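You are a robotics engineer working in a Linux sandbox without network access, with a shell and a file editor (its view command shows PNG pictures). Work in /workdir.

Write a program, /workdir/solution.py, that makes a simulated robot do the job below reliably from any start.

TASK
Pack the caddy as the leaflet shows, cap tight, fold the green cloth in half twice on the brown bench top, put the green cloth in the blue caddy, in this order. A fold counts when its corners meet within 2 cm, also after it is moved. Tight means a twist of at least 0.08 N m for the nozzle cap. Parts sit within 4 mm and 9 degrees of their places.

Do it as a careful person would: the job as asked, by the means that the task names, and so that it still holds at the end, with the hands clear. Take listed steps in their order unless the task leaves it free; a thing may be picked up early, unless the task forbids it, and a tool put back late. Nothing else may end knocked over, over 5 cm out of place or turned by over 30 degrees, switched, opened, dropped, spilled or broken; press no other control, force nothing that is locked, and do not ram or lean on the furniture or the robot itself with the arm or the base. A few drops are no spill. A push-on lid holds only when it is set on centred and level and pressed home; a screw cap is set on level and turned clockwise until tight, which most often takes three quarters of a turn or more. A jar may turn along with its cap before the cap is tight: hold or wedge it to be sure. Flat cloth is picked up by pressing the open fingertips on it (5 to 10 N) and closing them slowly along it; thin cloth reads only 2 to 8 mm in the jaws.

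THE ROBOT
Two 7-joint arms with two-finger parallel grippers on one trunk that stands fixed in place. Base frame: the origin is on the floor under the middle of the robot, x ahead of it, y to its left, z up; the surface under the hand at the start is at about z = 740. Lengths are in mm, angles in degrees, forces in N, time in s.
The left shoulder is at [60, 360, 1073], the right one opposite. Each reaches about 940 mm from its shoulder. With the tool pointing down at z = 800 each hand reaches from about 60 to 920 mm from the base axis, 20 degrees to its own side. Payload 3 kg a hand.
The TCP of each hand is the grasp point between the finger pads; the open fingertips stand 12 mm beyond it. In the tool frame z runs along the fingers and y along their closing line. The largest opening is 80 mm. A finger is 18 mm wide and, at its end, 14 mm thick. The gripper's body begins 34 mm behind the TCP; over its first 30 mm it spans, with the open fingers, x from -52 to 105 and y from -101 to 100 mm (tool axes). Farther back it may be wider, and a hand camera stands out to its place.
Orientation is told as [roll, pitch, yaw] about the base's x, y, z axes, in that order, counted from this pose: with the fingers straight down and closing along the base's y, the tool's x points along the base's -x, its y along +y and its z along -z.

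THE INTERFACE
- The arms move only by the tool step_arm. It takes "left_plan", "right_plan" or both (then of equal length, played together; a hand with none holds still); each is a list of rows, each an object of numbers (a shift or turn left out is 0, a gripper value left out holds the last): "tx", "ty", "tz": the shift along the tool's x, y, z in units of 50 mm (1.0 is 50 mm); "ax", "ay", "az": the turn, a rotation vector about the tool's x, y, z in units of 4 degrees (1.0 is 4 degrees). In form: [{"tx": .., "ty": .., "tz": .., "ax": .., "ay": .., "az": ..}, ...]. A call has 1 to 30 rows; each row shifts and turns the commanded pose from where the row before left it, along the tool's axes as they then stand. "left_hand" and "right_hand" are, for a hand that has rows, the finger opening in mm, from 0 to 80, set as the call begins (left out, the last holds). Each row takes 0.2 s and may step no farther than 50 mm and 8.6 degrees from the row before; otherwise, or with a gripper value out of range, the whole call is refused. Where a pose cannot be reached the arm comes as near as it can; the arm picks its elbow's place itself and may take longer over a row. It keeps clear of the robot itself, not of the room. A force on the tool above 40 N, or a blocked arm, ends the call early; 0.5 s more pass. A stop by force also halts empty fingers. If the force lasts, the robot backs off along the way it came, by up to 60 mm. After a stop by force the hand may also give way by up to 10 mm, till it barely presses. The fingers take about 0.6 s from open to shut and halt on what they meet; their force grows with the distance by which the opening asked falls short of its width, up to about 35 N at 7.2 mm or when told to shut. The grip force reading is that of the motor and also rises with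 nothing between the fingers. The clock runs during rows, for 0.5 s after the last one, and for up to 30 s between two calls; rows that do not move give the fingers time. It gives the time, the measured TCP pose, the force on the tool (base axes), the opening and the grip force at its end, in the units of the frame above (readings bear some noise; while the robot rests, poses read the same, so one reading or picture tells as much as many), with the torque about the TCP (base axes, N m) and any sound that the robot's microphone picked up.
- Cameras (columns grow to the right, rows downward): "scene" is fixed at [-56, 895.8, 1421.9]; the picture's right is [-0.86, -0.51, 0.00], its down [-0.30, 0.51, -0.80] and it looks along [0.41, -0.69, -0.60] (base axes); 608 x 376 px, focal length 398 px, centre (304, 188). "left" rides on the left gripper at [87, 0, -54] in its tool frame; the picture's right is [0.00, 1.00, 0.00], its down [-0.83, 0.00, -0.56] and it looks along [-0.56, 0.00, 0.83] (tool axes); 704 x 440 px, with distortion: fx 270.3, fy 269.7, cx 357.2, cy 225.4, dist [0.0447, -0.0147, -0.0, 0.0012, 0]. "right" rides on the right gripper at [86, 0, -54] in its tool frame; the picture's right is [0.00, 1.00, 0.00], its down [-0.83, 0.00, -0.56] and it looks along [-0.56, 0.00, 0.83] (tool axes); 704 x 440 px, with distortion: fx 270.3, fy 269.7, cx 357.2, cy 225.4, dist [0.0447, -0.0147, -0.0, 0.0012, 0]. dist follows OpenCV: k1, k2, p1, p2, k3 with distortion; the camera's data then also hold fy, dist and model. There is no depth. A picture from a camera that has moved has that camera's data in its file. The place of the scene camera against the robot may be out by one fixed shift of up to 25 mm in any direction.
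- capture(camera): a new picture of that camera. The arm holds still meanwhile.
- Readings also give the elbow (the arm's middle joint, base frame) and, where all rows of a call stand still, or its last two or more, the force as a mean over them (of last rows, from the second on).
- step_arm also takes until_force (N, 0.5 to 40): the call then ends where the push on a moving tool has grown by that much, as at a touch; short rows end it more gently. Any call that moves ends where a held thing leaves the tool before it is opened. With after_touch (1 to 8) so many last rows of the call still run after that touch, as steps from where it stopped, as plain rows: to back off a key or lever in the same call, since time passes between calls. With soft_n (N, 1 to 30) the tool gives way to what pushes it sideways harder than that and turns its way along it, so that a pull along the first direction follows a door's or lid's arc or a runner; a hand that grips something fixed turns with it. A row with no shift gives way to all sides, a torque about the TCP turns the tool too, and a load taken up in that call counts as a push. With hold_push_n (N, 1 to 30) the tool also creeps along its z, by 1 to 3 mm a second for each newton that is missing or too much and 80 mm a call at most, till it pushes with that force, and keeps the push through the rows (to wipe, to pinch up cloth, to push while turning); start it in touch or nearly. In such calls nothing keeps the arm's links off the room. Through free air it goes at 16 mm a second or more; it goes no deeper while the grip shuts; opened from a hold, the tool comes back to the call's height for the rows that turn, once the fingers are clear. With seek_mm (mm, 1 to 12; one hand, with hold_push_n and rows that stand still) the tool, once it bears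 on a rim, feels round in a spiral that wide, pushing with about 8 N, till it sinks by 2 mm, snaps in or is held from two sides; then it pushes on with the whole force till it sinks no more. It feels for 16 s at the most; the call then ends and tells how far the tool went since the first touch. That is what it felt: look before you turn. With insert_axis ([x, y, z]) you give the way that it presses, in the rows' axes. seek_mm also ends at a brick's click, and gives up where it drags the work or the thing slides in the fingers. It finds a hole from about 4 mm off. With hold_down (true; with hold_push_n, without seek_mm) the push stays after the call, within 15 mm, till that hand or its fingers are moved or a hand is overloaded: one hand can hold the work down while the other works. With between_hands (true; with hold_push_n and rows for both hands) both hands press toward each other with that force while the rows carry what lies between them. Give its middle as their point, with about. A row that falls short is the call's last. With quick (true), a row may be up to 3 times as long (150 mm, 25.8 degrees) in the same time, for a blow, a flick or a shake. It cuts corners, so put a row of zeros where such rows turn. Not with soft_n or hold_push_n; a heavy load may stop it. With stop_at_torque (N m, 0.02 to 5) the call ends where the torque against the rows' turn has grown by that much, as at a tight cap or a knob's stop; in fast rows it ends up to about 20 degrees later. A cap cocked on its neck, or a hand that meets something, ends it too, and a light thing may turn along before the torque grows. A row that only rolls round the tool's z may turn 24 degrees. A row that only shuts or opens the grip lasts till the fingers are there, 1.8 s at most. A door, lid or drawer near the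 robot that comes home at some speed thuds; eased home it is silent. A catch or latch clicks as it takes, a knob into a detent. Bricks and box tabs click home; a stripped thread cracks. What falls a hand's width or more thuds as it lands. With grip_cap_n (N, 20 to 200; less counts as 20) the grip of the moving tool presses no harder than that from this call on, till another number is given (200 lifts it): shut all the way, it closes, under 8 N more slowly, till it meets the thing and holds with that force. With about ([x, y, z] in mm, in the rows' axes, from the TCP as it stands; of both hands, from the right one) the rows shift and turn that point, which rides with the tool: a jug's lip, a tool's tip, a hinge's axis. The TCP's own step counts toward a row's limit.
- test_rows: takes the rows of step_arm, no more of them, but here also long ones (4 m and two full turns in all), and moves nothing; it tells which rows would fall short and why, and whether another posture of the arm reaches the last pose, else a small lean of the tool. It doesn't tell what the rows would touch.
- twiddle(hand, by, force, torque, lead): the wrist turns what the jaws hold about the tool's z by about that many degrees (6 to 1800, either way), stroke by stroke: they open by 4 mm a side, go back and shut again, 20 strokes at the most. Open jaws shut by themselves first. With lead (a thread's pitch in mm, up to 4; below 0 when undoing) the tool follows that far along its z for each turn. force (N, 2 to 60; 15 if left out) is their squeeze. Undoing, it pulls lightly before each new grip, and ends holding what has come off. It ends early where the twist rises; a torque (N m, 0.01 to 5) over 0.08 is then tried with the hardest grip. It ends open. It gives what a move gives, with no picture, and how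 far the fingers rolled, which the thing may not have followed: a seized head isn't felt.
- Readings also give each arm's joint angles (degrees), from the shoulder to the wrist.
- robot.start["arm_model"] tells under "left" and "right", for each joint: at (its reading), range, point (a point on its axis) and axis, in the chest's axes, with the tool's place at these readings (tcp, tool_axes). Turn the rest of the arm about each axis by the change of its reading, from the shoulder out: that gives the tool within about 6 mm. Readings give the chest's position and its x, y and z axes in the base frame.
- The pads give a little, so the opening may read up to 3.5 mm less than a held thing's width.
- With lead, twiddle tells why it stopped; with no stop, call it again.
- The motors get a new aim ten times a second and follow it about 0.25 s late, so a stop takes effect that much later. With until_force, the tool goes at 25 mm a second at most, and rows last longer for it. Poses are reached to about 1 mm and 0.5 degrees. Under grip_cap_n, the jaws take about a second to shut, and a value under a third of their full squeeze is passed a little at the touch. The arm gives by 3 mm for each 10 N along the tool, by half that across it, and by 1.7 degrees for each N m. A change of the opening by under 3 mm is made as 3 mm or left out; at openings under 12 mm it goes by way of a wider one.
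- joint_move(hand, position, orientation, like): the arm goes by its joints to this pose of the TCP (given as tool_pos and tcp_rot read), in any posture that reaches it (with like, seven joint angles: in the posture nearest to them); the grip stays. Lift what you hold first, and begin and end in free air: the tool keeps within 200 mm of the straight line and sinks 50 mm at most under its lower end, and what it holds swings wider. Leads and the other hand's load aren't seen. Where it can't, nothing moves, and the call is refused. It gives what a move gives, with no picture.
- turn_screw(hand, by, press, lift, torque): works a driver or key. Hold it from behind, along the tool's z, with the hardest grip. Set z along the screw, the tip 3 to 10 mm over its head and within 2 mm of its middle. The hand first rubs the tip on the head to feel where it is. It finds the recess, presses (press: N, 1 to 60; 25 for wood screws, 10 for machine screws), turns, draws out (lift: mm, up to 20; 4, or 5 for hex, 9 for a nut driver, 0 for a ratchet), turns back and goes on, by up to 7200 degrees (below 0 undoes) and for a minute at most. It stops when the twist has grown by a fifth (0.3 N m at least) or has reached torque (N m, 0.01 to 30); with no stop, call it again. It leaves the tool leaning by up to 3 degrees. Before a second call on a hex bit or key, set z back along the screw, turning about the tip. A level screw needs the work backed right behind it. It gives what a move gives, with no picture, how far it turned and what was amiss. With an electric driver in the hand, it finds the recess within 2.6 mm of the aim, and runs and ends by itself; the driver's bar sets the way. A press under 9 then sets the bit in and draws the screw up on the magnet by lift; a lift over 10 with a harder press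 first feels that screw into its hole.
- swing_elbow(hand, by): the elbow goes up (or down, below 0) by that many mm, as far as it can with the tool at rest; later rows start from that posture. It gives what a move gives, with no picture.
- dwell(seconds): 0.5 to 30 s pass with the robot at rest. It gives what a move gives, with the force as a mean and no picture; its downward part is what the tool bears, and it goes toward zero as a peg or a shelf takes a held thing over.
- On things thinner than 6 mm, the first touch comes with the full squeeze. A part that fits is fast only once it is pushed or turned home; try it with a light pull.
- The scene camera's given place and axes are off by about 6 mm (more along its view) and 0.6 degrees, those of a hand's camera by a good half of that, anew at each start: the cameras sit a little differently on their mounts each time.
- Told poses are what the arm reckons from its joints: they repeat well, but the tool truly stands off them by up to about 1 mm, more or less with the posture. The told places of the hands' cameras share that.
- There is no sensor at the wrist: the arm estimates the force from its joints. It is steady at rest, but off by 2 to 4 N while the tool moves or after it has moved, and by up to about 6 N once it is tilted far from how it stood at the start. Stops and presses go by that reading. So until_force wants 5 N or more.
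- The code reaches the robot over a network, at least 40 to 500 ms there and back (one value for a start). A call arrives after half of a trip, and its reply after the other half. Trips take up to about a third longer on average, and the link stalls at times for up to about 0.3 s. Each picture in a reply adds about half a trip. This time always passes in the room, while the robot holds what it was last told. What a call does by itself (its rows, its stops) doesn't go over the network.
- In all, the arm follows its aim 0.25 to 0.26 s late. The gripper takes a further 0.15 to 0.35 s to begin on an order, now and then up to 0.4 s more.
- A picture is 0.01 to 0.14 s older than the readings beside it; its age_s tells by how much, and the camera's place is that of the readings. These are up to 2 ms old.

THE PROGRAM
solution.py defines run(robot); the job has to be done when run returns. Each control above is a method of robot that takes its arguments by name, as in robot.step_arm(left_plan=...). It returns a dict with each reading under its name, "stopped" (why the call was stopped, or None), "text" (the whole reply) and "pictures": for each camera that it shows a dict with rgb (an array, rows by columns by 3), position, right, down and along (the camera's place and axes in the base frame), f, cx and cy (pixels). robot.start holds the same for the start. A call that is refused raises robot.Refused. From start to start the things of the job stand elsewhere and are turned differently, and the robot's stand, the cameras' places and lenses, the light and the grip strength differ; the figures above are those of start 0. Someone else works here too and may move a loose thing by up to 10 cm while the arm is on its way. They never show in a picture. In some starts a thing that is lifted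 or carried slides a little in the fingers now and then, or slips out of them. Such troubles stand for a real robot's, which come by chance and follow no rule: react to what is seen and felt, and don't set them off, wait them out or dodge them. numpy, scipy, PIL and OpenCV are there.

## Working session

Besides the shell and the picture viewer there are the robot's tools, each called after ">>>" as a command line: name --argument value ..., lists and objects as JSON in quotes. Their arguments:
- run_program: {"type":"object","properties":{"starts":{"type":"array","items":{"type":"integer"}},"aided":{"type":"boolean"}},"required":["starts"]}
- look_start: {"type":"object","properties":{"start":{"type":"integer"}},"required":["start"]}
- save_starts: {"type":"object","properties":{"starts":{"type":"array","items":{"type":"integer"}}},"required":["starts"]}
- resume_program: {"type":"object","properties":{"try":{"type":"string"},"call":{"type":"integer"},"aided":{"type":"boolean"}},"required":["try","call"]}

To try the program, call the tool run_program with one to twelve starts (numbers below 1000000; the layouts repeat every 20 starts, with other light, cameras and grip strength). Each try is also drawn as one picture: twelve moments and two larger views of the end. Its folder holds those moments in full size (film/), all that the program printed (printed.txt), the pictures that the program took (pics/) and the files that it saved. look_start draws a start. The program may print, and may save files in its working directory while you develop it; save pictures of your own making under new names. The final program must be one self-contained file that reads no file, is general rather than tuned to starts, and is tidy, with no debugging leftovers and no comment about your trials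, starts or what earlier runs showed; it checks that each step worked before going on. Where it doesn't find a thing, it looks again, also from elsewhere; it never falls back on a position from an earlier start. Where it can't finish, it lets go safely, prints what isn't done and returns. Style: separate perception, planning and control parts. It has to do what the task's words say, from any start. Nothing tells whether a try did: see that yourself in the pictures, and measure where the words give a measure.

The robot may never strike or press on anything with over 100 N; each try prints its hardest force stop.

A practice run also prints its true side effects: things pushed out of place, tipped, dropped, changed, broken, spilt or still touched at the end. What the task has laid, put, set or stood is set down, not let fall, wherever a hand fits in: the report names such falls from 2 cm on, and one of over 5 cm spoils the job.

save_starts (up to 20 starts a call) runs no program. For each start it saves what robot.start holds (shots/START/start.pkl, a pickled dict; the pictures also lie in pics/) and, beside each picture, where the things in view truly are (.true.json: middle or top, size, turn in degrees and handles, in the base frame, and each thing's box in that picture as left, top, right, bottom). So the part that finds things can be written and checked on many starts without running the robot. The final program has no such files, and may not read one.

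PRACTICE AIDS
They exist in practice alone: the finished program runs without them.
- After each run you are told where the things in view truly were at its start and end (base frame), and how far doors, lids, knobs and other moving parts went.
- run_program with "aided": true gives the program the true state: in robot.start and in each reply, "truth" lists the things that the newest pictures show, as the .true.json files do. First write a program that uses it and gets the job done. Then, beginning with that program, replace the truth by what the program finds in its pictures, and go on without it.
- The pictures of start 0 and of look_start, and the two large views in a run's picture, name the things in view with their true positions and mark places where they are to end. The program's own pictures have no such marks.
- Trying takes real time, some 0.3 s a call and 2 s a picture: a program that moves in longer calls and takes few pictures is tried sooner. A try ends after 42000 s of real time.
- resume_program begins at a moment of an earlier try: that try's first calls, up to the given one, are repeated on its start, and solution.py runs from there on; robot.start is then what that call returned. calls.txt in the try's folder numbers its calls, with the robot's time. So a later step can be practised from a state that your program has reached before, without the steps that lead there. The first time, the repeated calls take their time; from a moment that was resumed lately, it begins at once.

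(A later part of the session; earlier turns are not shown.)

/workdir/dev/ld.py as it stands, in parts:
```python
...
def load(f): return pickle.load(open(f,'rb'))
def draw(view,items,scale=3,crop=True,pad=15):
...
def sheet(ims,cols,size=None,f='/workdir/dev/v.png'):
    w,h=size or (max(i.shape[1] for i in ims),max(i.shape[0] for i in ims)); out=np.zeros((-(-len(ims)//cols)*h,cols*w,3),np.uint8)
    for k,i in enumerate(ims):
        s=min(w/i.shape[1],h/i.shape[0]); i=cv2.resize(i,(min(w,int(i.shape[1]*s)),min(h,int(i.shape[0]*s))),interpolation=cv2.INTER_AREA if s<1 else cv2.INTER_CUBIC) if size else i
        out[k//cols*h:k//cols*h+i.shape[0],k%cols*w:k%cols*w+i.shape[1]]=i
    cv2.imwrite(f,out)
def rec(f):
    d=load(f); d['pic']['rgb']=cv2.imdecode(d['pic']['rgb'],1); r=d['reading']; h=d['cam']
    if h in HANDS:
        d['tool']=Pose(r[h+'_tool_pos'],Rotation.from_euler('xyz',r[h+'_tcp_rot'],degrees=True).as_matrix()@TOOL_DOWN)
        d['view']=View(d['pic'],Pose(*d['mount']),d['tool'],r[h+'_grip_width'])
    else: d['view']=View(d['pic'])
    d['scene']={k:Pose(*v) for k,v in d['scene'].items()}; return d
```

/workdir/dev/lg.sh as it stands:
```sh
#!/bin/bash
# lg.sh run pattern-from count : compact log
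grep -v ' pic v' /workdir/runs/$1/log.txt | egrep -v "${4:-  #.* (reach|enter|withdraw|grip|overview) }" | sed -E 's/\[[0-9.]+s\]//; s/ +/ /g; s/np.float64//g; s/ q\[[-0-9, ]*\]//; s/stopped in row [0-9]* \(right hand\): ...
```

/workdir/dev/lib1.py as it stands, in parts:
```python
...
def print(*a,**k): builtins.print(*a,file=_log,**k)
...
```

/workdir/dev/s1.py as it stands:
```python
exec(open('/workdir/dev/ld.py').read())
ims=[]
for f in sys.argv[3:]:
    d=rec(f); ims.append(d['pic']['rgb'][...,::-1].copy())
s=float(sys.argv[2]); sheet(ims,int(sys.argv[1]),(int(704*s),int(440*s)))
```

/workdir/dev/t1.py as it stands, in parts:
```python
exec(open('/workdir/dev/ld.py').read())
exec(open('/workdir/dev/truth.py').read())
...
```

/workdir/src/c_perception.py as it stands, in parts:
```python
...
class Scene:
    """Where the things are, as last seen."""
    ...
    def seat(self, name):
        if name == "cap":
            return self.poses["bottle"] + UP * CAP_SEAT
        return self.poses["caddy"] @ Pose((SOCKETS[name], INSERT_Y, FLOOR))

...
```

```bash
cd /workdir && W=240 dev/lg.sh 037_start211 'direct' 60
```

```text
direct n14 c7 w44/62 (138,-40) (89,-40) rows True 
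== TAKE bottle
 #16 step_ t59(186) take r [755.4, -382.9, 872.2] [-0.1, 40.3, 138.4] F[1.8, 2.4, 1.1] w62.0 
refit bottle [ 789. -414.3 739.6]/[139.2 0. ] q0.71 err [-0. -2.3 -0.4] true [789.0, -412.0, 795.0] yaw -131.0 tilt 0 
refit bottle [ 789. -414.3 739.6]/[139.2 0. ] q0.71 err [-0. -2.3 -0.4] true [789.0, -412.0, 795.0] yaw -131.0 tilt 0 
 #18 step_ t62(191) take {'until_force': 12} r [771.7, -399.4, 845.1] [0.0, 40.2, 138.9] F[0.9, 1.3, 0.0] w62.0 
refit bottle [ 789.1 -414. 739.7]/[139.3 0. ] q0.75 err [ 0.1 -1.9 -0.3] true [789.0, -412.0, 795.0] yaw -131.0 tilt 0 
refit bottle [ 789.1 -414. 739.7]/[139.3 0. ] q0.75 err [ 0.1 -1.9 -0.3] true [789.0, -412.0, 795.0] yaw -131.0 tilt 0 
 #20 step_ t64(198) take {'until_force': 12} r [789.5, -414.0, 818.2] [0.1, 39.7, 139.4] F[1.6, 1.9, 1.4] w62.0 
 #22 step_ t68(207) take r [789.1, -414.1, 848.2] [0.1, 39.7, 139.5] F[1.9, 2.0, -0.2] w44.0 
 #23 step_ t70(213) take r [789.4, -413.9, 983.2] [0.2, 39.6, 139.5] F[2.1, 0.7, 0.4] w44.0 
 #24 step_ t73(222) bring r [662.8, -320.6, 870.2] [-0.3, 40.0, 89.8] F[1.5, 1.4, 1.1] w44.0 
refine_grasp d [-0.5 0.2 0.3] rot [0.1 0.7 0.2] q0.61 err [-0.2 -1.7 -0.3] true [663.0, -319.0, 847.0] yaw 180.0 tilt 0 
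refit caddy [ 569.8 -211.6 739.9]/[0. 0.1] q0.75 err [-0.1 -1.6 -0.1] true [570.0, -210.0, 761.0] yaw -90.0 tilt 0 
 #26 step_ t75(233) insert r [664.0, -322.2, 853.3] [0.5, 39.1, 90.2] F[2.8, 0.7, 1.8] w44.0 
 #27 step_ t78(241) insert {'until_force': 6} r [663.6, -321.4, 841.8] [0.3, 39.8, 90.6] F[1.9, 0.9, 0.3] w44.0 
 #28 step_ t80(247) insert {'until_force': 8} r [663.5, -321.1, 825.2] [0.3, 39.8, 90.6] F[1.9, 1.6, 0.3] w44.0 
 #30 step_ t83(253) let_go r [663.3, -292.3, 859.6] [0.3, 39.8, 90.6] F[3.0, 0.9, 0.9] w53.0 
refit bottle [ 663.4 -321.7 745.9]/[90.5 0.5] q0.69 err [ 0.5 -2.2 -0.1] true [663.0, -319.0, 801.0] yaw -180.0 tilt 0 
direct NONE 
aside n17 c29 w40/54 (40,0) (87,0) rows True 
== TAKE cap
 #35 step_ t110(325) take r [751.6, -324.1, 832.5] [-0.2, -0.1, 39.9] F[1.5, 0.8, 0.2] w53.0 
refit cap [ 765.1 -338.9 754.6]/[134.6 90. ] q0.65 err [ 0.1 -1.7 -0.4] true [751.0, -323.0, 755.0] yaw 134.0 tilt 90 
refit cap [ 765.1 -338.9 754.6]/[134.6 90. ] q0.65 err [ 0.1 -1.7 -0.4] true [751.0, -323.0, 755.0] yaw 134.0 tilt 90 
 #37 step_ t113(331) take {'until_force': 12} r [751.6, -323.9, 798.2] [-0.1, -0.1, 42.0] F[1.0, 1.5, 0.4] w53.0 
refit cap [ 764.6 -339.3 754.6]/[133.9 90. ] q0.67 err [-0.3 -1.9 -0.4] true [751.0, -323.0, 755.0] yaw 134.0 tilt 90 
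refit cap [ 764.6 -339.3 754.6]/[133.9 90. ] q0.67 err [-0.3 -1.9 -0.4] true [751.0, -323.0, 755.0] yaw 134.0 tilt 90 
 #39 step_ t115(337) take {'until_force': 12} r [751.3, -325.1, 761.3] [-0.2, -0.1, 41.5] F[1.6, 0.9, 0.1] w53.0 
 #41 step_ t119(353) take r [751.0, -325.1, 792.0] [-0.1, -0.1, 41.5] F[1.2, 0.4, -0.4] w39.8 
 #42 step_ t121(361) take r [751.0, -325.7, 928.6] [-0.2, -0.1, 41.5] F[1.3, 0.8, 0.3] w39.8 
 #43 step_ t124(369) bring r [570.9, -175.5, 814.4] [-0.2, -0.4, 87.4] F[1.8, 1.8, 0.1] w39.8 
refine_grasp d [ 0.1 0.2 -0.2] rot [ 0. -0. 0.] q0.65 err [ 0.5 -0.9 -0.3] true [570.0, -175.0, 808.0] yaw -136.0 tilt 90 
 #45 step_ t126(376) set_down r [571.1, -175.7, 799.0] [-0.2, -0.4, 87.4] F[2.2, -0.1, 0.4] w39.8 
 #46 step_ t129(386) set_down {'until_force': 6} r [571.5, -176.1, 767.7] [-0.1, -0.4, 87.4] F[1.1, 0.9, 1.1] w39.8 
 #48 step_ t132(398) let_go r [570.6, -176.0, 812.3] [-0.1, -0.4, 87.4] F[2.0, 1.1, 0.2] w49.8 
direct n6 c22 w30/48 (0,0) (105,-90) rows True 
== TAKE cap
 #53 step_ t142(420) take r [581.5, -176.1, 831.5] [0.1, -0.2, 0.0] F[1.6, 0.7, -0.5] w49.8 
refit cap [ 590. -180.2 760.9]/[176.2 90. ] q0.45 err [-0.9 0.1 0.9] true [571.0, -179.0, 760.0] yaw -90.0 tilt 90 
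refit cap [ 590.1 -179.9 760.8]/[179.4 90. ] q0.69 err [-0.9 -0.7 0.8] true [571.0, -179.0, 760.0] yaw -90.0 tilt 90 
 #55 step_ t144(427) take {'until_force': 12} r [581.5, -179.6, 796.4] [0.1, -0.1, -0.6] F[1.3, 1.6, 0.8] w49.8 
refit cap [ 590.1 -179.8 760.8]/[179.4 90. ] q0.69 err [-0.9 -0.6 0.8] true [571.0, -179.0, 760.0] yaw -90.0 tilt 90 
refit cap [ 590.1 -179.8 760.8]/[179.4 90. ] q0.69 err [-0.9 -0.6 0.8] true [571.0, -179.0, 760.0] yaw -90.0 tilt 90 
 #57 step_ t147(435) take {'until_force': 12} r [580.8, -178.9, 761.2] [0.1, -0.2, -0.6] F[1.8, 1.9, 0.9] w49.8 
 #59 step_ t151(450) take r [580.5, -179.5, 790.8] [0.1, -0.2, -0.6] F[1.0, 1.3, -1.6] w28.0 
 #60 step_ t152(458) take r [580.2, -179.4, 920.2] [0.1, -0.1, -0.6] F[1.1, 1.1, -0.3] w28.0 
 #61 step_ t157(475) bring r [664.6, -320.7, 881.9] [-155.6, 89.9, -50.9] F[1.3, 1.5, 1.7] w28.0 
refine_grasp d [-1.1 0.3 -0.7] rot [0. 0.2 0.1] q0.73 err [ 0.1 -0. 1.3] true [664.0, -320.0, 890.0] yaw 88.0 tilt 0 
refit bottle [ 662.6 -321.1 745.9]/[89.4 0.1] q0.22 err [-0.3 -2. -0.1] true [663.0, -319.0, 801.0] yaw -180.0 tilt 0 
== RECOVER the bottle is not where it was
 #64 step_ t164(502) bring r [581.8, -175.4, 807.1] [0.1, -0.2, -0.1] F[0.4, 1.6, 0.5] w28.0 
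refine_grasp d [ 0.7 -0.1 1.7] rot [-0. -0.7 -0.2] q0.61 err [-0.3 -1.2 -0. ] true [572.0, -174.0, 806.0] yaw -90.0 tilt 90 
 #66 step_ t166(509) set_down r [581.6, -178.5, 792.6] [0.3, 0.3, -0.6] F[2.0, 0.3, 0.0] w28.0 
 #67 step_ t169(519) set_down {'until_force': 6} r [581.8, -179.1, 761.6] [0.3, 0.3, -0.6] F[2.4, 1.0, 1.4] w28.0 
 #69 step_ t172(529) let_go r [581.7, -179.2, 805.9] [0.3, 0.3, -0.6] F[1.0, 0.1, 0.0] w48.0 
calibrate [-1.9 2.7 -0.6] [0.21, 0.02, -0.39] [ 569.2 -211.5 740.4]/[0. 0.] q0.70 
enter rack [ 537.5 -421.4 741.7]/[0.1 0.2] q0.75 
enter leaflet [ 873.8 -217.5 739.6]/[-2.1 0. ] q0.55 
enter bottle [ 662.6 -320.4 746. ]/[91.1 0.1] q0.63 err [-0.3 -1.3 -0. ] true [663.0, -319.0, 801.0] yaw -180.0 tilt 0 
enter cap [ 591.2 -178.8 760.8]/[179.3 90. ] q0.76 err [-0.8 -1.6 0.8] true [572.0, -177.0, 760.0] yaw -91.0 tilt 90 
```

```bash
cd /workdir && grep -h -A1 twidd runs/037_*/log.txt runs/035*/log.txt | grep twidd | sed -E 's/ q\[[-0-9, ]*\]//' | cut -c1-330; ls runs/037_start216 | head -20; ls runs/037_start216/film; sed -n 50,62p runs/037_start216/calls.txt | cut -c1-300
```

```text
   #56 twidd t202(585) tighten  r [662.1, -318.4, 853.9] [0.1, -0.5, 54.2] F[-0.6, 0.8, -0.2] w44.6 ['fingers rolled: 699.0', 'strokes: 7', 'stopped: the twist at the wrist rose to the torque asked for']
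   #172 twidd t435(1313) tighten  r [662.3, -321.3, 857.4] [0.0, 0.4, -0.4] F[2.2, 0.8, 0.6] w45.5 ['fingers rolled: 900.0', 'strokes: 7']
   #173 twidd t507(1543) tighten  r [662.4, -323.2, 857.0] [0.1, 1.1, 0.0] F[2.1, 0.0, 0.8] w45.5 ['fingers rolled: 900.0', 'strokes: 7']
   #174 twidd t578(1789) tighten  r [663.8, -323.9, 857.5] [-0.3, 1.6, -0.6] F[0.6, 1.5, 0.6] w45.5 ['fingers rolled: 900.0', 'strokes: 7']
   #54 twidd t164(489) tighten  r [562.1, -219.6, 853.0] [-0.1, -0.7, 54.4] F[-1.5, 1.8, -1.0] w46.2 ['fingers rolled: 707.0', 'strokes: 6', 'stopped: the twist at the wrist rose to the torque asked for']
   #54 twidd t180(562) tighten  r [661.5, -269.8, 854.5] [0.1, 0.4, 52.2] F[1.3, -1.2, -1.1] w45.2 ['fingers rolled: 721.0', 'strokes: 7', 'stopped: the twist at the wrist rose to the torque asked for']
   #54 twidd t188(546) tighten  r [712.3, -270.2, 853.5] [-0.1, 0.9, 46.8] F[-0.2, 1.9, -1.0] w45.4 ['fingers rolled: 721.0', 'strokes: 7', 'stopped: the twist at the wrist rose to the torque asked for']
   #55 twidd t174(516) tighten  r [661.6, -171.1, 852.4] [0.2, 0.3, 54.5] F[-2.2, 1.1, 0.8] w45.6 ['fingers rolled: 712.0', 'strokes: 7', 'stopped: the twist at the wrist rose to the torque asked for']
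   #56 twidd t175(534) tighten  r [563.7, -219.7, 852.4] [0.1, 0.3, 7.4] F[-1.0, -1.5, 0.1] w46.4 ['fingers rolled: 770.0', 'strokes: 7']
   #57 twidd t203(611) tighten  r [563.4, -219.2, 877.2] [-0.5, 0.9, 6.0] F[-1.4, -1.3, -0.3] w80.0 ['stopped: the force on the tool changed by as much as was asked; the commanded pose is now the measured one', 'fingers rolled: 2.0', 'strokes: 1']
   #58 twidd t209(623) tighten  r [564.2, -219.1, 877.1] [-0.5, 0.7, 5.8] F[-1.0, -2.0, -1.3] w0.0 ['fingers rolled: 0.0', 'strokes: 0', 'stopped: the jaws are shut, and hold nothing']
   #55 twidd t150(365) screw_on  r [562.9, -270.4, 853.3] [0.6, 0.3, 57.8] F[-0.7, 2.2, -1.2] w46.4 ['fingers rolled: 678.0', 'strokes: 7', 'stopped: the twist at the wrist rose to the torque asked for']
   #57 twidd t162(397) screw_on  r [562.2, -271.3, 853.5] [0.1, 0.1, 40.3] F[0.1, 1.2, -0.7] w45.2 ['fingers rolled: 9.0', 'strokes: 2', 'stopped: the twist at the wrist rose to the torque asked for']
   #59 twidd t174(429) screw_on  r [562.0, -271.0, 853.5] [0.0, 0.1, 35.2] F[-0.4, 1.4, -1.2] w44.0 ['fingers rolled: 2.0', 'strokes: 2', 'stopped: the twist at the wrist rose to the torque asked for']
calls.txt
film
film.png
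log.txt
pics
printed.txt
solution.py
v000.pkl
v001.pkl
v002.pkl
v003.pkl
v004.pkl
v005.pkl
v006.pkl
v007.pkl
v008.pkl
v009.pkl
v010.pkl
v011.pkl
v012.pkl
00_0s.png
01_40s.png
02_57s.png
03_76s.png
04_94s.png
05_175s.png
06_215s.png
07_287s.png
08_402s.png
09_521s.png
10_643s.png
11_729s.png
50 99.0 s step_arm
51 103.7 s joint_move
52 104.6 s step_arm
53 106.2 s step_arm
54 106.4 s capture
55 110.0 s step_arm
56 174.8 s twiddle
57 203.4 s twiddle
58 208.9 s twiddle
59 210.5 s step_arm
60 211.9 s step_arm
61 212.1 s capture
62 213.1 s step_arm
```

```bash
cd /workdir && for s in 210 212 213 214 215; do echo $s; grep -h -E 'calibrate|refit caddy' runs/037_start$s/log.txt | cut -c1-150 | sed -n '1,4p'; done
```

```text
210
calibrate [ 0.1  0.1 -8.8] [-0.11, 0.17, 0.03] [ 569.7 -208.6  739.2]/[-0.1  0. ] q0.74 [2.9s]
refit caddy [ 569.9 -208.8  739.2]/[0.1 0. ] q0.75 err [-0.1  1.2 -0.8] true [570.0, -210.0, 761.0] yaw -90.0 tilt 0 [0.0s]
refit caddy [ 569.  -208.7  739.5]/[-0.1  0.2] q0.79 err [-1.   1.2 -0.5] true [570.0, -210.0, 761.0] yaw -90.0 tilt 0 [0.0s]
refit caddy [ 569.7 -209.3  739.5]/[-0.   0.2] q0.78 err [-0.3  0.6 -0.5] true [570.0, -210.0, 761.0] yaw -90.0 tilt 0 [0.0s]
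212
calibrate [ 3.6  1.6 -3.5] [0.11, -0.11, -0.28] [ 470.4 -109.7  739.1]/[0. 0.] q0.84 [2.8s]
refit caddy [ 469.5 -110.2  739.1]/[0.1 0.1] q0.77 err [-0.5 -0.2 -0.9] true [470.0, -110.0, 761.0] yaw -90.0 tilt 0 [0.0s]
refit caddy [ 470.2 -110.1  738.9]/[0.  0.1] q0.88 err [ 0.2 -0.1 -1.1] true [470.0, -110.0, 761.0] yaw -90.0 tilt 0 [0.0s]
calibrate [ 3.5  1.6 -3.7] [0.05, -0.12, -0.22] [ 470.6 -109.6  739.4]/[-0.1  0. ] q0.82 [2.8s]
213
calibrate [4.1 2.6 2.5] [0.15, -0.1, 0.07] [ 569.9 -159.9  739.4]/[-0.1  0. ] q0.82 [3.4s]
refit caddy [ 569.4 -159.8  739.6]/[-0.  0.] q0.80 err [-0.6  0.2 -0.4] true [570.0, -160.0, 761.0] yaw -90.0 tilt 0 [0.0s]
refit caddy [ 569.6 -159.9  739.6]/[-0.1  0. ] q0.87 err [-0.4  0.1 -0.4] true [570.0, -160.0, 761.0] yaw -90.0 tilt 0 [0.0s]
refit caddy [ 569.7 -160.   739.2]/[-0.1  0. ] q0.83 err [-0.3  0.  -0.8] true [570.0, -160.0, 761.0] yaw -90.0 tilt 0 [0.0s]
214
calibrate [ 0.4 -1.5  7.7] [0.46, -0.03, 0.11] [ 619.1 -160.2  738.7]/[-0.1  0. ] q0.84 [3.3s]
refit caddy [ 618.8 -159.6  738.8]/[0. 0.] q0.87 err [-1.2  0.4 -1.2] true [620.0, -160.0, 761.0] yaw -90.0 tilt 0 [0.0s]
refit caddy [ 618.7 -161.6  738.9]/[-0.1  0. ] q0.83 err [-1.3 -1.6 -1.1] true [620.0, -160.0, 761.0] yaw -90.0 tilt 0 [0.0s]
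refit caddy [ 619.5 -160.2  738.7]/[-0.  0.] q0.83 err [-0.4 -0.2 -1.3] true [620.0, -160.0, 761.0] yaw -90.0 tilt 0 [0.0s]
215
calibrate [-1.7 -2.4 -3.5] [-0.23, -0.08, -0.08] [569.7 -59.  739.4]/[0.1 0. ] q0.77 [2.9s]
refit caddy [569.8 -59.3 739.5]/[0. 0.] q0.84 err [-0.2  0.7 -0.5] true [570.0, -60.0, 761.0] yaw -90.0 tilt 0 [0.0s]
refit caddy [569.8 -59.4 739.2]/[0.1 0. ] q0.81 err [-0.2  0.6 -0.8] true [570.0, -60.0, 761.0] yaw -90.0 tilt 0 [0.0s]
refit caddy [570.1 -59.5 738.9]/[0. 0.] q0.80 err [ 0.1  0.5 -1.1] true [570.0, -60.0, 761.0] yaw -90.0 tilt 0 [0.0s]
```

```bash
cd /workdir && python3 dev/s1.py 2 1 runs/037_start216/film/04_94s.png runs/037_start216/film/05_175s.png runs/037_start216/film/06_215s.png runs/037_start216/film/07_287s.png; python3 -c "
import cv2; print(cv2.imread('/workdir/dev/v.png').shape)"
```

```text
(440, 1408, 3)Traceback (most recent call last):
  File "/workdir/dev/s1.py", line 4, in <module>
    d=rec(f); ims.append(d['pic']['rgb'][...,::-1].copy())
  File "<string>", line 22, in rec
  File "<string>", line 4, in load
_pickle.UnpicklingError: A load persistent id instruction was encountered, but no persistent_load function was specified.
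```

View /workdir/dev/v.png

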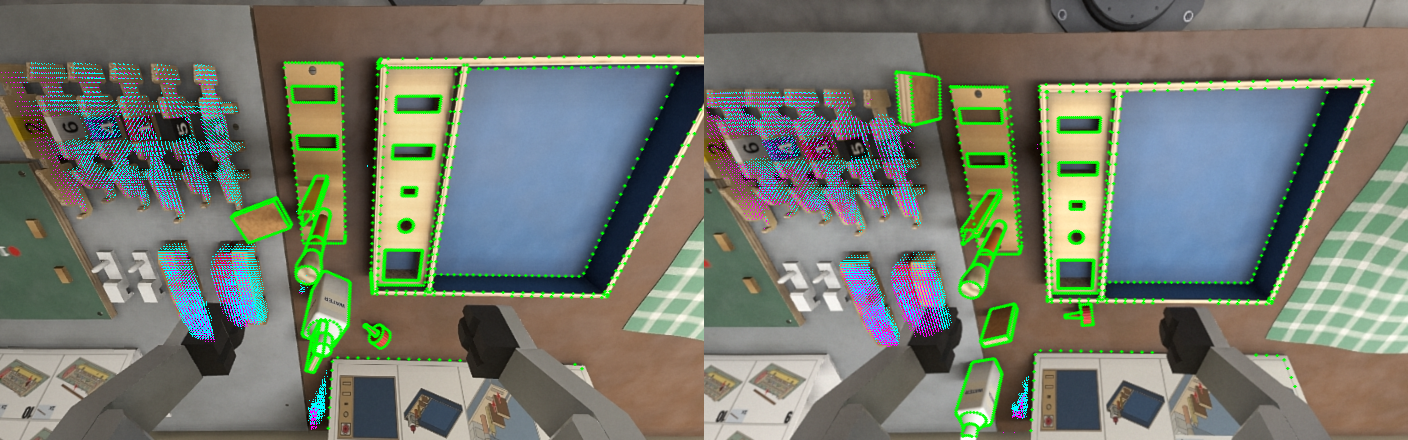

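```bash
cd /workdir && cat > dev/s1.py <<'EOF'
import sys,pickle,cv2,numpy as np
cols=int(sys.argv[1]); sc=float(sys.argv[2]); ims=[]
for f in sys.argv[3:]:
    crop=None
    if ':' in f: f,c=f.split(':'); crop=list(map(int,c.split(',')))
    im=cv2.imdecode(pickle.load(open(f,'rb'))['pic']['rgb'],1)[...,::-1].copy() if f.endswith('pkl') else cv2.imread(f)
    if crop: im=im[crop[1]:crop[3],crop[0]:crop[2]]
    ims.append(cv2.resize(im,None,fx=sc,fy=sc,interpolation=cv2.INTER_AREA if sc<1 else cv2.INTER_CUBIC))
w,h=max(i.shape[1] for i in ims),max(i.shape[0] for i in ims); out=np.zeros((-(-len(ims)//cols)*h,cols*w,3),np.uint8)
for k,i in enumerate(ims): out[k//cols*h:k//cols*h+i.shape[0],k%cols*w:k%cols*w+i.shape[1]]=i
cv2.imwrite('/workdir/dev/v.png',out); print(out.shape)
EOF
python3 dev/s1.py 2 1 runs/037_start216/film/05_175s.png runs/037_start216/film/06_215s.png
```

```text
(400, 1280, 3)
```

View /workdir/dev/v.png

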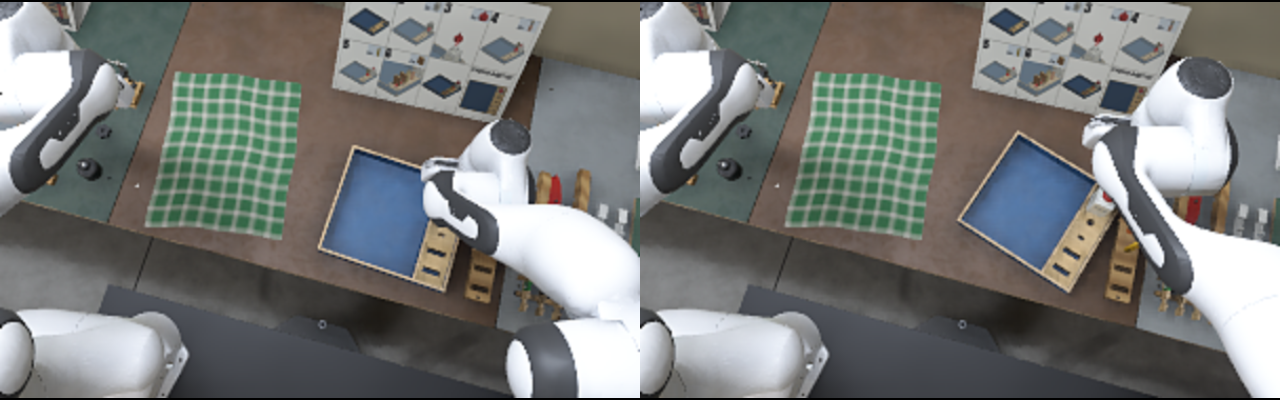

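```bash
cd /workdir && grep -v ' pic v' runs/037_start211/log.txt | egrep -v '^enter|calibr|  #.* (reach|enter|withdraw|grip|overview|take|set_down) ' | sed -E 's/\[[0-9.]+s\]//; s/ +/ /g; s/ q\[[-0-9, ]*\]//' | awk 'NR>32' | egrep -v 'refit cap' | cut -c1-200 | head -42; grep -n 'aim_at' runs/037_start211/log.txt | cut -c1-100
```

```text
refit bottle [ 662.6 -321.1 745.9]/[89.4 0.1] q0.22 err [-0.3 -2. -0.1] true [663.0, -319.0, 801.0] yaw -180.0 tilt 0 
== RECOVER the bottle is not where it was
 #64 step_ t164(502) bring r [581.8, -175.4, 807.1] [0.1, -0.2, -0.1] F[0.4, 1.6, 0.5] w28.0 
refine_grasp d [ 0.7 -0.1 1.7] rot [-0. -0.7 -0.2] q0.61 err [-0.3 -1.2 -0. ] true [572.0, -174.0, 806.0] yaw -90.0 tilt 90 
 #69 step_ t172(529) let_go r [581.7, -179.2, 805.9] [0.3, 0.3, -0.6] F[1.0, 0.1, 0.0] w48.0 
direct n6 c23 w30/48 (0,0) (106,-90) rows True 
== TAKE cap
 #93 step_ t217(643) bring r [663.5, -319.4, 881.4] [-63.9, 89.7, 41.8] F[2.2, 1.4, 2.3] w28.0 
refine_grasp d [-1.1 -0.2 -1.6] rot [-0. 0.2 -0.2] q0.77 err [0.2 0.2 0.8] true [663.0, -318.0, 890.0] yaw 91.0 tilt 0 
refit bottle [ 661.6 -319.1 746. ]/[91.1 0.1] q0.22 err [-1.3 -0. -0. ] true [663.0, -319.0, 801.0] yaw -180.0 tilt 0 
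== RECOVER the bottle is not where it was
 #96 step_ t223(669) bring r [583.4, -176.5, 806.9] [0.3, -0.5, -0.9] F[1.6, 0.8, 0.4] w28.0 
refine_grasp d [ 0.9 -0.2 1. ] rot [-0. -0.1 -0.1] q0.59 err [ 0. -1.8 0.4] true [573.0, -175.0, 807.0] yaw -92.0 tilt 90 
 #101 step_ t231(693) let_go r [583.5, -176.4, 804.0] [0.3, -0.5, -1.5] F[0.8, -0.1, 0.2] w48.0 
direct n6 c23 w30/48 (-1,0) (105,-90) rows True 
== TAKE cap
 #125 step_ t276(821) bring r [663.4, -320.0, 881.0] [-93.9, 89.5, 11.4] F[2.1, 1.2, 1.2] w28.0 
refine_grasp d [-0.7 0.5 -1.6] rot [0. 0.1 0.2] q0.69 err [ 0.3 0.4 -0.2] true [662.0, -319.0, 891.0] yaw 91.0 tilt 0 
refit bottle [ 663.1 -319.1 745.8]/[90.6 0.1] q0.25 err [ 0.2 -0. -0.2] true [663.0, -319.0, 801.0] yaw -180.0 tilt 0 
== RECOVER the bottle is not where it was
 #128 step_ t283(848) bring r [584.9, -174.8, 807.1] [0.1, -0.4, -1.8] F[1.7, 0.4, 1.7] w28.0 
refine_grasp d [ 0.8 -0.7 1.9] rot [-0. -1.1 -0.3] q0.58 err [ 0.3 -0.6 0.5] true [574.0, -174.0, 806.0] yaw -93.0 tilt 90 
 #133 step_ t291(877) let_go r [585.5, -174.6, 805.4] [0.1, 0.7, -1.8] F[2.3, 1.8, 0.6] w48.0 
direct n6 c23 w30/48 (-2,0) (105,-90) rows True 
== TAKE cap
 #159 step_ t344(1022) bring r [664.9, -321.4, 879.2] [-142.2, 89.8, -37.5] F[1.9, 1.5, 1.2] w28.0 
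refine_grasp d [-0.4 0.3 -0.4] rot [ 0. 0.2 -0. ] q0.77 err [0.5 0. 0.3] true [664.0, -321.0, 889.0] yaw 90.0 tilt 0 
refit bottle [ 663.8 -320.1 745.4]/[-0.6 0. ] q0.27 err [ 0.8 -1.1 -0.6] true [663.0, -319.0, 801.0] yaw -180.0 tilt 0 
 #161 step_ t346(1027) set_on r [663.6, -320.6, 868.8] [141.5, 90.0, -113.8] F[2.1, 1.7, 2.0] w28.0 
 #162 step_ t349(1039) set_on {'until_force': 5} r [664.2, -320.4, 858.5] [57.5, 89.5, 161.8] F[1.8, 1.7, 2.3] w28.0 ["stopped in row 12 (right hand): the force on the tool changed by as much as was a
 #164 step_ t352(1049) let_go r [652.2, -276.7, 858.4] [56.3, 89.5, 160.6] F[1.9, 2.1, 2.3] w39.0 
 #169 step_ t361(1065) tighten r [663.0, -320.2, 928.1] [0.0, -0.2, 0.1] F[-0.1, 1.7, 1.4] w44.0 
 #171 step_ t365(1071) tighten {'until_force': 12} r [662.8, -321.6, 857.4] [0.0, -0.3, 0.1] F[0.7, 0.2, -0.1] w44.0 
 #172 twidd t435(1313) tighten r [662.3, -321.3, 857.4] [0.0, 0.4, -0.4] F[2.2, 0.8, 0.6] w45.5 ['fingers rolled: 900.0', 'strokes: 7']
 #173 twidd t507(1543) tighten r [662.4, -323.2, 857.0] [0.1, 1.1, 0.0] F[2.1, 0.0, 0.8] w45.5 ['fingers rolled: 900.0', 'strokes: 7']
 #174 twidd t578(1789) tighten r [663.8, -323.9, 857.5] [-0.3, 1.6, -0.6] F[0.6, 1.5, 0.6] w45.5 ['fingers rolled: 900.0', 'strokes: 7']
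 #176 step_ t580(1796) let_go r [664.9, -323.9, 902.1] [-0.3, 1.6, -0.6] F[0.7, 1.0, -0.3] w45.5 
== RECOVER the cap does not show in its seat
== RECOVER the bottle is not to be seen
== RECOVER the bottle is not to be seen
== RECOVER the bottle is not to be seen
== RECOVER the bottle is not to be seen
40:   #25 pic v007 step>insert>aim_at>bring>look
94:   #62 pic v015 step>set_on>aim_at>bring>look
145:   #94 pic v025 step>set_on>aim_at>bring>look
196:   #126 pic v035 step>set_on>aim_at>bring>look
249:   #160 pic v045 step>set_on>aim_at>bring>look
```

```bash
cd /workdir && W=250 dev/lg.sh 037_start212 'TAKE brush' 48 '^enter|calibr|  #.* (reach|withdraw|grip|overview) '
```

```text
== TAKE brush
 #60 step_ t176(512) enter r [470.8, -360.9, 1049.9] [-0.5, 50.0, -47.5] F[0.9, 1.8, -1.5] w43.2 
 #61 step_ t178(517) take r [542.2, -360.6, 867.9] [0.1, 50.0, -46.9] F[-1.2, 1.8, -1.0] w34.3 
refit brush [ 503.9 -319.7 744.5]/[-47.8 0. ] q0.77 err [ 0.9 0.3 -0.5] true [503.0, -320.0, 808.0] yaw -90.0 tilt 0 
refit brush [ 503.9 -319.7 744.5]/[-47.7 0. ] q0.77 err [ 0.9 0.3 -0.5] true [503.0, -320.0, 808.0] yaw -90.0 tilt 0 
 #63 step_ t180(524) take {'until_force': 12} r [524.3, -341.8, 846.0] [0.1, 49.9, -47.5] F[-0.9, 0.0, -3.7] w34.3 
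refit brush [ 503.7 -320.3 744.5]/[-47.6 0. ] q0.78 err [ 0.8 -0.3 -0.5] true [503.0, -320.0, 808.0] yaw -90.0 tilt 0 
refit brush [ 503.7 -320.3 744.5]/[-47.6 0. ] q0.78 err [ 0.8 -0.3 -0.5] true [503.0, -320.0, 808.0] yaw -90.0 tilt 0 
 #65 step_ t182(531) take {'until_force': 12} r [506.0, -322.6, 823.1] [0.0, 50.0, -48.0] F[-0.7, 1.9, -2.6] w34.3 
 #67 step_ t185(539) take r [506.0, -322.8, 853.0] [0.0, 50.0, -48.0] F[-1.3, 0.9, -2.7] w15.4 
 #68 step_ t187(544) take r [505.8, -323.0, 984.0] [-0.1, 50.0, -48.1] F[-1.8, 1.4, -2.3] w15.4 
 #69 step_ t192(565) bring r [504.9, -216.4, 870.2] [-0.4, 50.0, 104.8] F[0.5, -0.4, 0.9] w15.4 
refine_grasp d [ 1.5 0.1 -0.7] rot [0. 0.1 0.1] q0.75 err [-0.1 -0.1 -1.1] true [506.0, -220.0, 857.0] yaw 62.0 tilt 1 
refit caddy [ 470.2 -110.1 738.9]/[0. 0.1] q0.88 err [ 0.2 -0.1 -1.1] true [470.0, -110.0, 761.0] yaw -90.0 tilt 0 
 #71 step_ t193(570) insert r [505.7, -215.8, 851.6] [-0.4, 50.0, 104.8] F[1.0, 0.9, 1.2] w15.4 
 #72 step_ t196(578) insert {'until_force': 6} r [505.2, -217.1, 838.6] [0.6, 49.7, 105.6] F[-0.2, 1.5, 0.4] w15.4 
 #73 step_ t198(584) insert {'until_force': 8} r [505.1, -217.2, 822.1] [0.6, 49.7, 105.6] F[-0.1, -0.1, 0.5] w15.4 
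 #75 step_ t201(592) let_go r [496.1, -183.8, 851.2] [0.6, 49.7, 105.6] F[0.5, 0.2, 1.1] w25.4 
refit brush [ 506. -220.4 745.2]/[105. 0.3] q0.61 err [-0.3 -0.5 -0.8] true [506.0, -220.0, 809.0] yaw 61.0 tilt 0 
direct n29 c2 w14/32 (0,0) (0,0) rows True 
== TAKE pencil
 #79 step_ t209(609) enter r [456.3, -319.6, 1050.5] [0.2, -0.1, 0.3] F[-2.3, 1.7, -1.2] w25.4 
 #80 step_ t210(612) take r [457.1, -319.5, 907.0] [0.2, 0.0, 0.9] F[-1.5, 0.9, -1.3] w32.4 
refit pencil [ 458. -319.9 744.6]/[-0.3 0. ] q0.72 err [ 1.1 0.1 -0.7] true [457.0, -320.0, 806.0] yaw -90.0 tilt 0 
refit pencil [ 458. -319.9 744.6]/[-0.5 0. ] q0.72 err [ 1.1 0.1 -0.7] true [457.0, -320.0, 806.0] yaw -90.0 tilt 0 
 #82 step_ t212(617) take {'until_force': 12} r [457.6, -319.4, 871.9] [0.1, -0.1, -0.6] F[-1.7, -0.1, -1.1] w32.4 
refit pencil [ 457.4 -320. 744.6]/[-3.1 0. ] q0.75 err [ 0.4 -0. -0.7] true [457.0, -320.0, 806.0] yaw -90.0 tilt 0 
refit pencil [ 457.4 -320. 744.6]/[-3.1 0. ] q0.76 err [ 0.5 -0. -0.7] true [457.0, -320.0, 806.0] yaw -90.0 tilt 0 
 #84 step_ t215(621) take {'until_force': 12} r [457.6, -319.9, 836.3] [-0.2, 0.3, -2.8] F[-1.3, -0.3, -0.2] w32.4 
!! take Trouble the force on the tool passed its limit at 40 N 
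== RECOVER the force on the tool passed its limit at 40 N 
 #90 step_ t223(638) enter r [542.6, -150.2, 1137.1] [-0.2, 32.8, -0.4] F[-1.0, 1.3, -1.2] w79.9 
 #92 step_ t226(643) enter r [432.2, -278.1, 986.7] [0.0, 13.5, 0.1] F[0.6, 1.3, -2.6] w79.9 
 #94 step_ t228(648) enter r [512.4, -152.1, 1008.7] [0.1, -2.5, -45.0] F[0.5, 1.8, -1.2] w79.9 
 #96 step_ t232(658) enter r [639.1, -223.4, 984.7] [0.0, 25.0, 90.0] F[-2.0, 0.7, -1.3] w79.9 
 #98 step_ t234(663) enter r [504.8, -396.9, 998.5] [-0.3, -8.5, 80.1] F[-0.4, 1.2, -1.5] w79.9 
 #100 step_ t242(682) enter r [464.2, 11.8, 1008.8] [0.0, 11.7, -0.2] F[-1.4, -1.5, 0.5] w79.9 
 #103 joint t246(692) enter r [580.6, -40.1, 1049.9] [0.2, -0.2, 45.2] F[-0.7, -0.2, -1.0] w79.9 
 #106 step_ t251(702) enter r [487.2, -437.1, 992.9] [0.1, 9.0, -0.1] F[-1.6, 0.3, -0.8] w79.9 
 #108 step_ t254(709) enter r [668.6, -371.0, 995.0] [-0.3, 16.4, 89.5] F[-0.1, -0.9, 0.3] w79.9 
direct n28 c3 w14/32 (177,0) (179,0) rows True 
== TAKE pencil
 #110 step_ t266(740) enter r [455.9, -319.3, 1049.8] [0.1, 0.4, 177.4] F[0.4, -0.3, -1.4] w79.9 
 #111 step_ t267(743) take r [456.4, -320.3, 906.3] [0.1, 0.0, 177.2] F[0.4, 0.4, -0.4] w31.9 
refit pencil [ 456.4 -321. 744.5]/[176.8 0. ] q0.65 err [-0.5 -1. -0.8] true [457.0, -320.0, 806.0] yaw -93.0 tilt 0 
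refit pencil [ 456.4 -321. 744.5]/[176.7 0. ] q0.66 err [-0.6 -1. -0.8] true [457.0, -320.0, 806.0] yaw -93.0 tilt 0 
 #113 step_ t269(747) take {'until_force': 12} r [455.7, -320.9, 871.7] [0.2, 0.0, 176.7] F[-0.1, 2.2, 2.1] w31.9 
refit pencil [ 457.1 -321. 744.5]/[176.7 0. ] q0.70 err [ 0.2 -1. -0.7] true [457.0, -320.0, 806.0] yaw -93.0 tilt 0 
refit pencil [ 456.9 -320.9 744.5]/[176.8 0. ] q0.70 err [-0.1 -1. -0.7] true [457.0, -320.0, 806.0] yaw -93.0 tilt 0 
```

```bash
cd /workdir && grep -A2 '#84 ' runs/037_start212/log.txt | cut -c1-400; grep -A5 '#85 ' runs/037_start212/log.txt | cut -c1-330;  W=250 dev/lg.sh 037_start212 '#113' 32 '^enter|calibr|  #.* (reach|withdraw|overview|enter) '
```

```text
   #84 step_ t215(621) take {'until_force': 12} r [457.6, -319.9, 836.3] [-0.2, 0.3, -2.8] F[-1.3, -0.3, -0.2] w32.4 q[-19, 6, 23, 156, -7, 19, 14] 
   #85 step_ t216(624) grip  r [458.0, -320.0, 837.1] [-0.2, 0.4, -2.8] F[-0.8, -1.1, -0.8] w14.0 q[-19, 6, 23, 156, -7, 20, 14] ['stopped in row 1 (right hand): the force on the tool passed its limit at 40 N (the readings are from after the stop); the commanded pose is now the measured one']
!! take Trouble stopped in row 1 (right hand): the force on the tool passed its limit at 40 N (the readings are from after the stop); the commanded pose is now the measured one
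   #85 step_ t216(624) grip  r [458.0, -320.0, 837.1] [-0.2, 0.4, -2.8] F[-0.8, -1.1, -0.8] w14.0 q[-19, 6, 23, 156, -7, 20, 14] ['stopped in row 1 (right hand): the force on the tool passed its limit at 40 N (the readings are from after the stop); the commanded pose is now the measured one']
!! take Trouble stopped in row 1 (right hand): the force on the tool passed its limit at 40 N (the readings are from after the stop); the commanded pose is now the measured one
== RECOVER stopped in row 1 (right hand): the force on the tool passed its limit at 40 N (the readings are from after the stop); the commanded pose is now the measured one
   #86 step_ t217(628) withdraw  r [457.9, -319.1, 882.1] [-0.2, 0.4, -2.8] F[-0.3, 1.3, -1.0] w14.6 q[-18, -4, 25, 156, 3, 28, 7] 
   #87 step_ t218(630) withdraw  r [458.0, -319.7, 917.6] [-0.2, 0.3, -2.8] F[-0.9, 1.0, -1.6] w14.6 q[-17, -10, 24, 155, 7, 34, 4] 
   #88 step_ t220(633) withdraw  r [457.1, -319.7, 1050.1] [-0.2, 0.3, -2.8] F[-1.4, 2.5, -2.3] w14.6 q[-14, -26, 20, 147, 10, 58, 1] 
 #113 step_ t269(747) take {'until_force': 12} r [455.7, -320.9, 871.7] [0.2, 0.0, 176.7] F[-0.1, 2.2, 2.1] w31.9 
refit pencil [ 457.1 -321. 744.5]/[176.7 0. ] q0.70 err [ 0.2 -1. -0.7] true [457.0, -320.0, 806.0] yaw -93.0 tilt 0 
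refit pencil [ 456.9 -320.9 744.5]/[176.8 0. ] q0.70 err [-0.1 -1. -0.7] true [457.0, -320.0, 806.0] yaw -93.0 tilt 0 
 #115 step_ t272(752) take {'until_force': 12} r [456.9, -321.0, 837.1] [0.2, 0.1, 176.7] F[-0.9, 2.7, -0.2] w31.9 
 #116 step_ t274(757) grip r [457.0, -321.0, 837.1] [-0.1, 0.5, 176.7] F[-1.0, 3.4, 0.0] w14.0 
 #117 step_ t275(761) take r [456.6, -321.1, 867.3] [-0.1, 0.4, 176.7] F[-2.1, 0.9, -1.1] w14.0 
 #118 step_ t278(769) take r [457.7, -320.1, 996.9] [-0.1, 0.4, 176.7] F[-1.2, 0.2, -1.8] w14.0 
 #119 step_ t280(777) bring r [464.5, -218.4, 883.5] [0.1, 0.4, 179.8] F[-0.8, 0.3, -1.8] w14.0 
refine_grasp d [-3.9 0. 2.8] rot [-0.1 4.5 0. ] q0.48 err [-0.7 -0.5 -2.4] true [464.0, -218.0, 852.0] yaw -90.0 tilt 0 
refit caddy [ 470.5 -110.1 739.5]/[-0.1 0.1] q0.87 err [ 0.5 -0.1 -0.5] true [470.0, -110.0, 761.0] yaw -90.0 tilt 0 
 #121 step_ t282(785) insert r [467.8, -220.8, 868.9] [-0.3, -4.9, 179.9] F[-1.9, -0.8, 0.1] w14.0 
 #122 step_ t284(792) insert {'until_force': 6} r [468.0, -220.8, 861.7] [-0.1, -4.2, 179.9] F[-1.3, -0.7, -0.2] w14.0 ["the force on the tool changed by as much as was asked; the commanded pose now lies on the row's line, as far along as the tool go
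 #123 step_ t301(864) insert {'hold_push_n': 8, 'seek_mm': 4} r [467.8, -219.6, 858.5] [0.2, -4.1, -179.1] F[-0.6, -1.3, 10.0] w14.0 ['the right tool went since the first touch: [0.1, 1.2, -3.3]']
 #124 step_ t303(870) insert {'until_force': 8} r [466.2, -219.9, 858.3] [0.1, -4.0, -179.1] F[-1.3, -0.3, 0.9] w14.0 ["the force on the tool changed by as much as was asked; the commanded pose now lies on the row's line, as far along as the tool got
 #125 step_ t304(874) insert r [465.7, -219.9, 883.0] [0.1, -4.0, -179.2] F[-0.6, -0.5, -2.4] w14.0 
 #126 step_ t306(880) bring r [463.8, -219.2, 883.2] [-0.3, -0.3, 179.9] F[-1.3, 0.9, -0.7] w14.0 
refine_grasp d [-0. 0.4 -4.3] rot [-0.2 1.8 0. ] q0.52 err [ 0.3 -0.6 -2.4] true [463.0, -219.0, 856.0] yaw -90.0 tilt 1 
refit caddy [ 470.6 -110.2 739.4]/[-0.1 0.1] q0.88 err [ 0.5 -0.3 -0.6] true [470.0, -110.0, 761.0] yaw -90.0 tilt 0 
 #128 step_ t308(885) insert r [467.3, -219.9, 864.2] [-0.2, -6.4, -179.9] F[-1.7, 2.0, -1.7] w14.0 
 #129 step_ t310(892) insert {'until_force': 6} r [468.2, -219.6, 858.1] [-0.2, -6.4, -179.9] F[-1.5, 2.3, -1.5] w14.0 ["the force on the tool changed by as much as was asked; the commanded pose now lies on the row's line, as far along as the tool go
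 #130 step_ t327(976) insert {'hold_push_n': 8, 'seek_mm': 4} r [465.1, -220.5, 857.4] [-0.1, -5.9, -178.2] F[2.2, -3.7, 8.3] w14.0 ['the right tool went since the first touch: [-3.8, -1.1, -0.3]']
 #131 step_ t328(981) insert {'until_force': 8} r [464.1, -219.7, 857.6] [0.0, -6.2, -178.2] F[0.6, -0.6, 0.2] w14.0 ["the force on the tool changed by as much as was asked; the commanded pose now lies on the row's line, as far along as the tool got"
 #132 step_ t330(986) insert r [463.1, -219.8, 882.2] [-0.5, -6.4, -178.1] F[-0.6, 0.6, -0.9] w14.0 
 #133 step_ t332(995) bring r [463.0, -219.4, 883.9] [-0.3, -0.3, 179.9] F[-0.6, 1.0, -1.7] w14.0 
refine_grasp d [ 1.4 -0. -1. ] rot [ 0. 0.8 -0. ] q0.57 err [ 1.3 -0.8 -1.8] true [463.0, -219.0, 857.0] yaw -90.0 tilt 0 
refit caddy [ 470.4 -110.1 739.2]/[-0.1 0.1] q0.89 err [ 0.3 -0.1 -0.8] true [470.0, -110.0, 761.0] yaw -90.0 tilt 0 
 #135 step_ t333(1004) insert r [466.0, -218.8, 863.3] [-0.6, -6.7, -179.8] F[-1.5, 0.5, -0.1] w14.0 
 #136 step_ t336(1012) insert {'until_force': 6} r [466.8, -220.0, 857.5] [-0.2, -7.3, -179.8] F[-0.4, -0.3, -0.7] w14.0 ["the force on the tool changed by as much as was asked; the commanded pose now lies on the row's line, as far along as the tool 
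 #137 step_ t353(1078) insert {'hold_push_n': 8, 'seek_mm': 4} r [466.0, -218.2, 857.5] [0.1, -7.9, -178.8] F[-4.8, -2.4, 8.3] w14.0 ['the right tool went since the first touch: [-0.7, 1.4, 0.1]']
 #138 step_ t354(1082) insert r [465.4, -218.0, 879.3] [-0.2, -7.5, -178.7] F[-0.5, 1.2, -1.1] w14.0 
== RECOVER the pencil does not go in
 #140 step_ t358(1092) bring r [457.2, -319.4, 878.6] [-0.1, 0.5, 176.9] F[-1.0, 0.5, -2.2] w14.0 
refine_grasp d [-0.5 0.1 -0.6] rot [-0.1 -0.1 0. ] q0.79 err [ 0.3 -1.1 -1.5] true [458.0, -319.0, 852.0] yaw -93.0 tilt 2 
```

```bash
cd /workdir && cat > dev/sv.py <<'EOF'
# sv.py cols size file:name,name ...   overlay of scene items
exec(open('/workdir/dev/ld.py').read())
ims=[]
for a in sys.argv[3:]:
    f,_,names=a.partition(':'); d=rec('/workdir/runs/'+f+'.pkl'); sc=Scene(); sc.poses=d['scene']
    names=[n.replace('_',' ') for n in names.split(',') if n]
    ims.append(draw(d['view'],[(Scene.SHAPES[n],sc.poses[n] if n in sc.poses else sc.seat(n)) for n in names],crop=bool(names),pad=40))
w,h=map(int,sys.argv[2].split('x')); sheet(ims,int(sys.argv[1]),(w,h))
EOF
python3 dev/sv.py 3 460x330 037_start211/v015:bottle 037_start211/v045:bottle 037_start211/v046 037_start211/v047:cap 037_start211/v048 037_start211/v049
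```

```text
(no output)
```

View /workdir/dev/v.png

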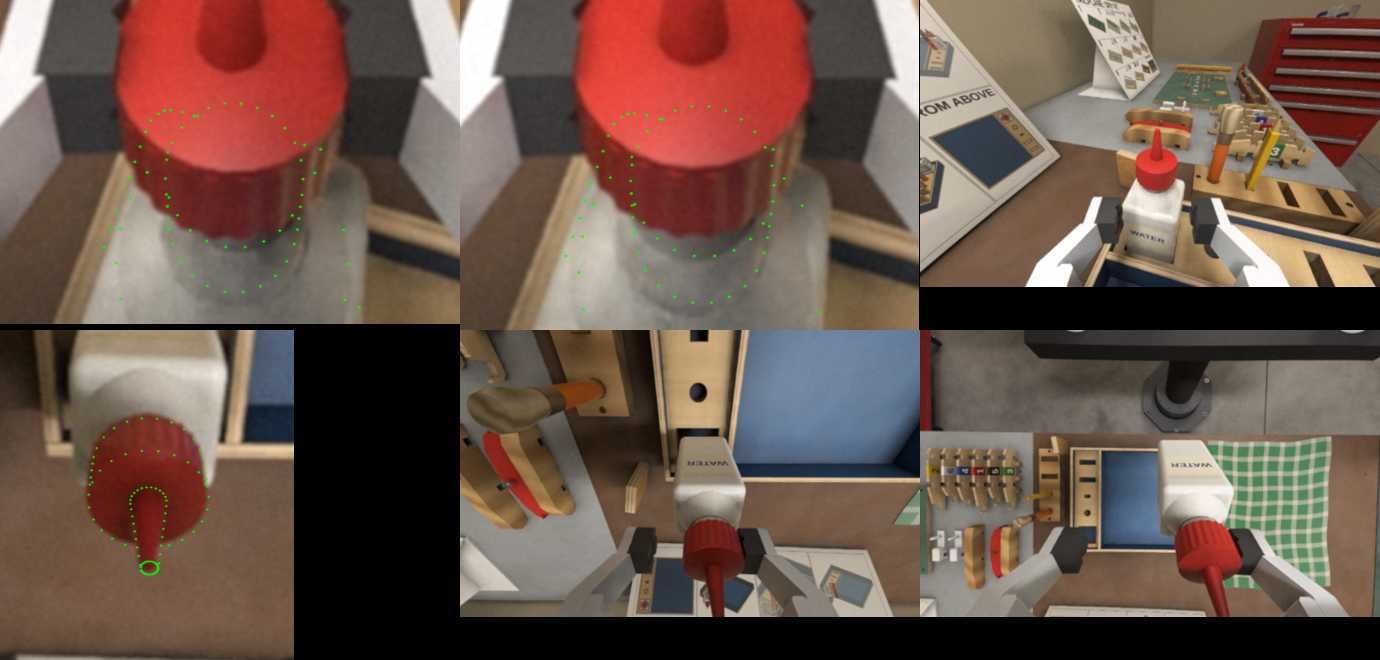

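```bash
cd /workdir && python3 dev/s1.py 2 3 runs/037_start211/v048.pkl:270,260,500,440 runs/037_start211/v049.pkl:380,260,610,440; ls runs/037_start216/v0{12,13,14,15}.pkl; grep ' pic v' runs/037_start216/log.txt | sed -n 11,17p
```

```text
(540, 1380, 3)
runs/037_start216/v012.pkl
runs/037_start216/v013.pkl
runs/037_start216/v014.pkl
runs/037_start216/v015.pkl
   #36 pic v010 step>set_on>take>sight>look
   #42 pic v011 step>set_on>aim_at>bring>look
   #47 pic v012 step>set_on>let_go>look
   #54 pic v013 step>tighten>sight>look
   #61 pic v014 step>tighten>let_go>look
   #66 pic v015 survey>overview>look_from>look
   #68 pic v016 survey>look_from>look
```

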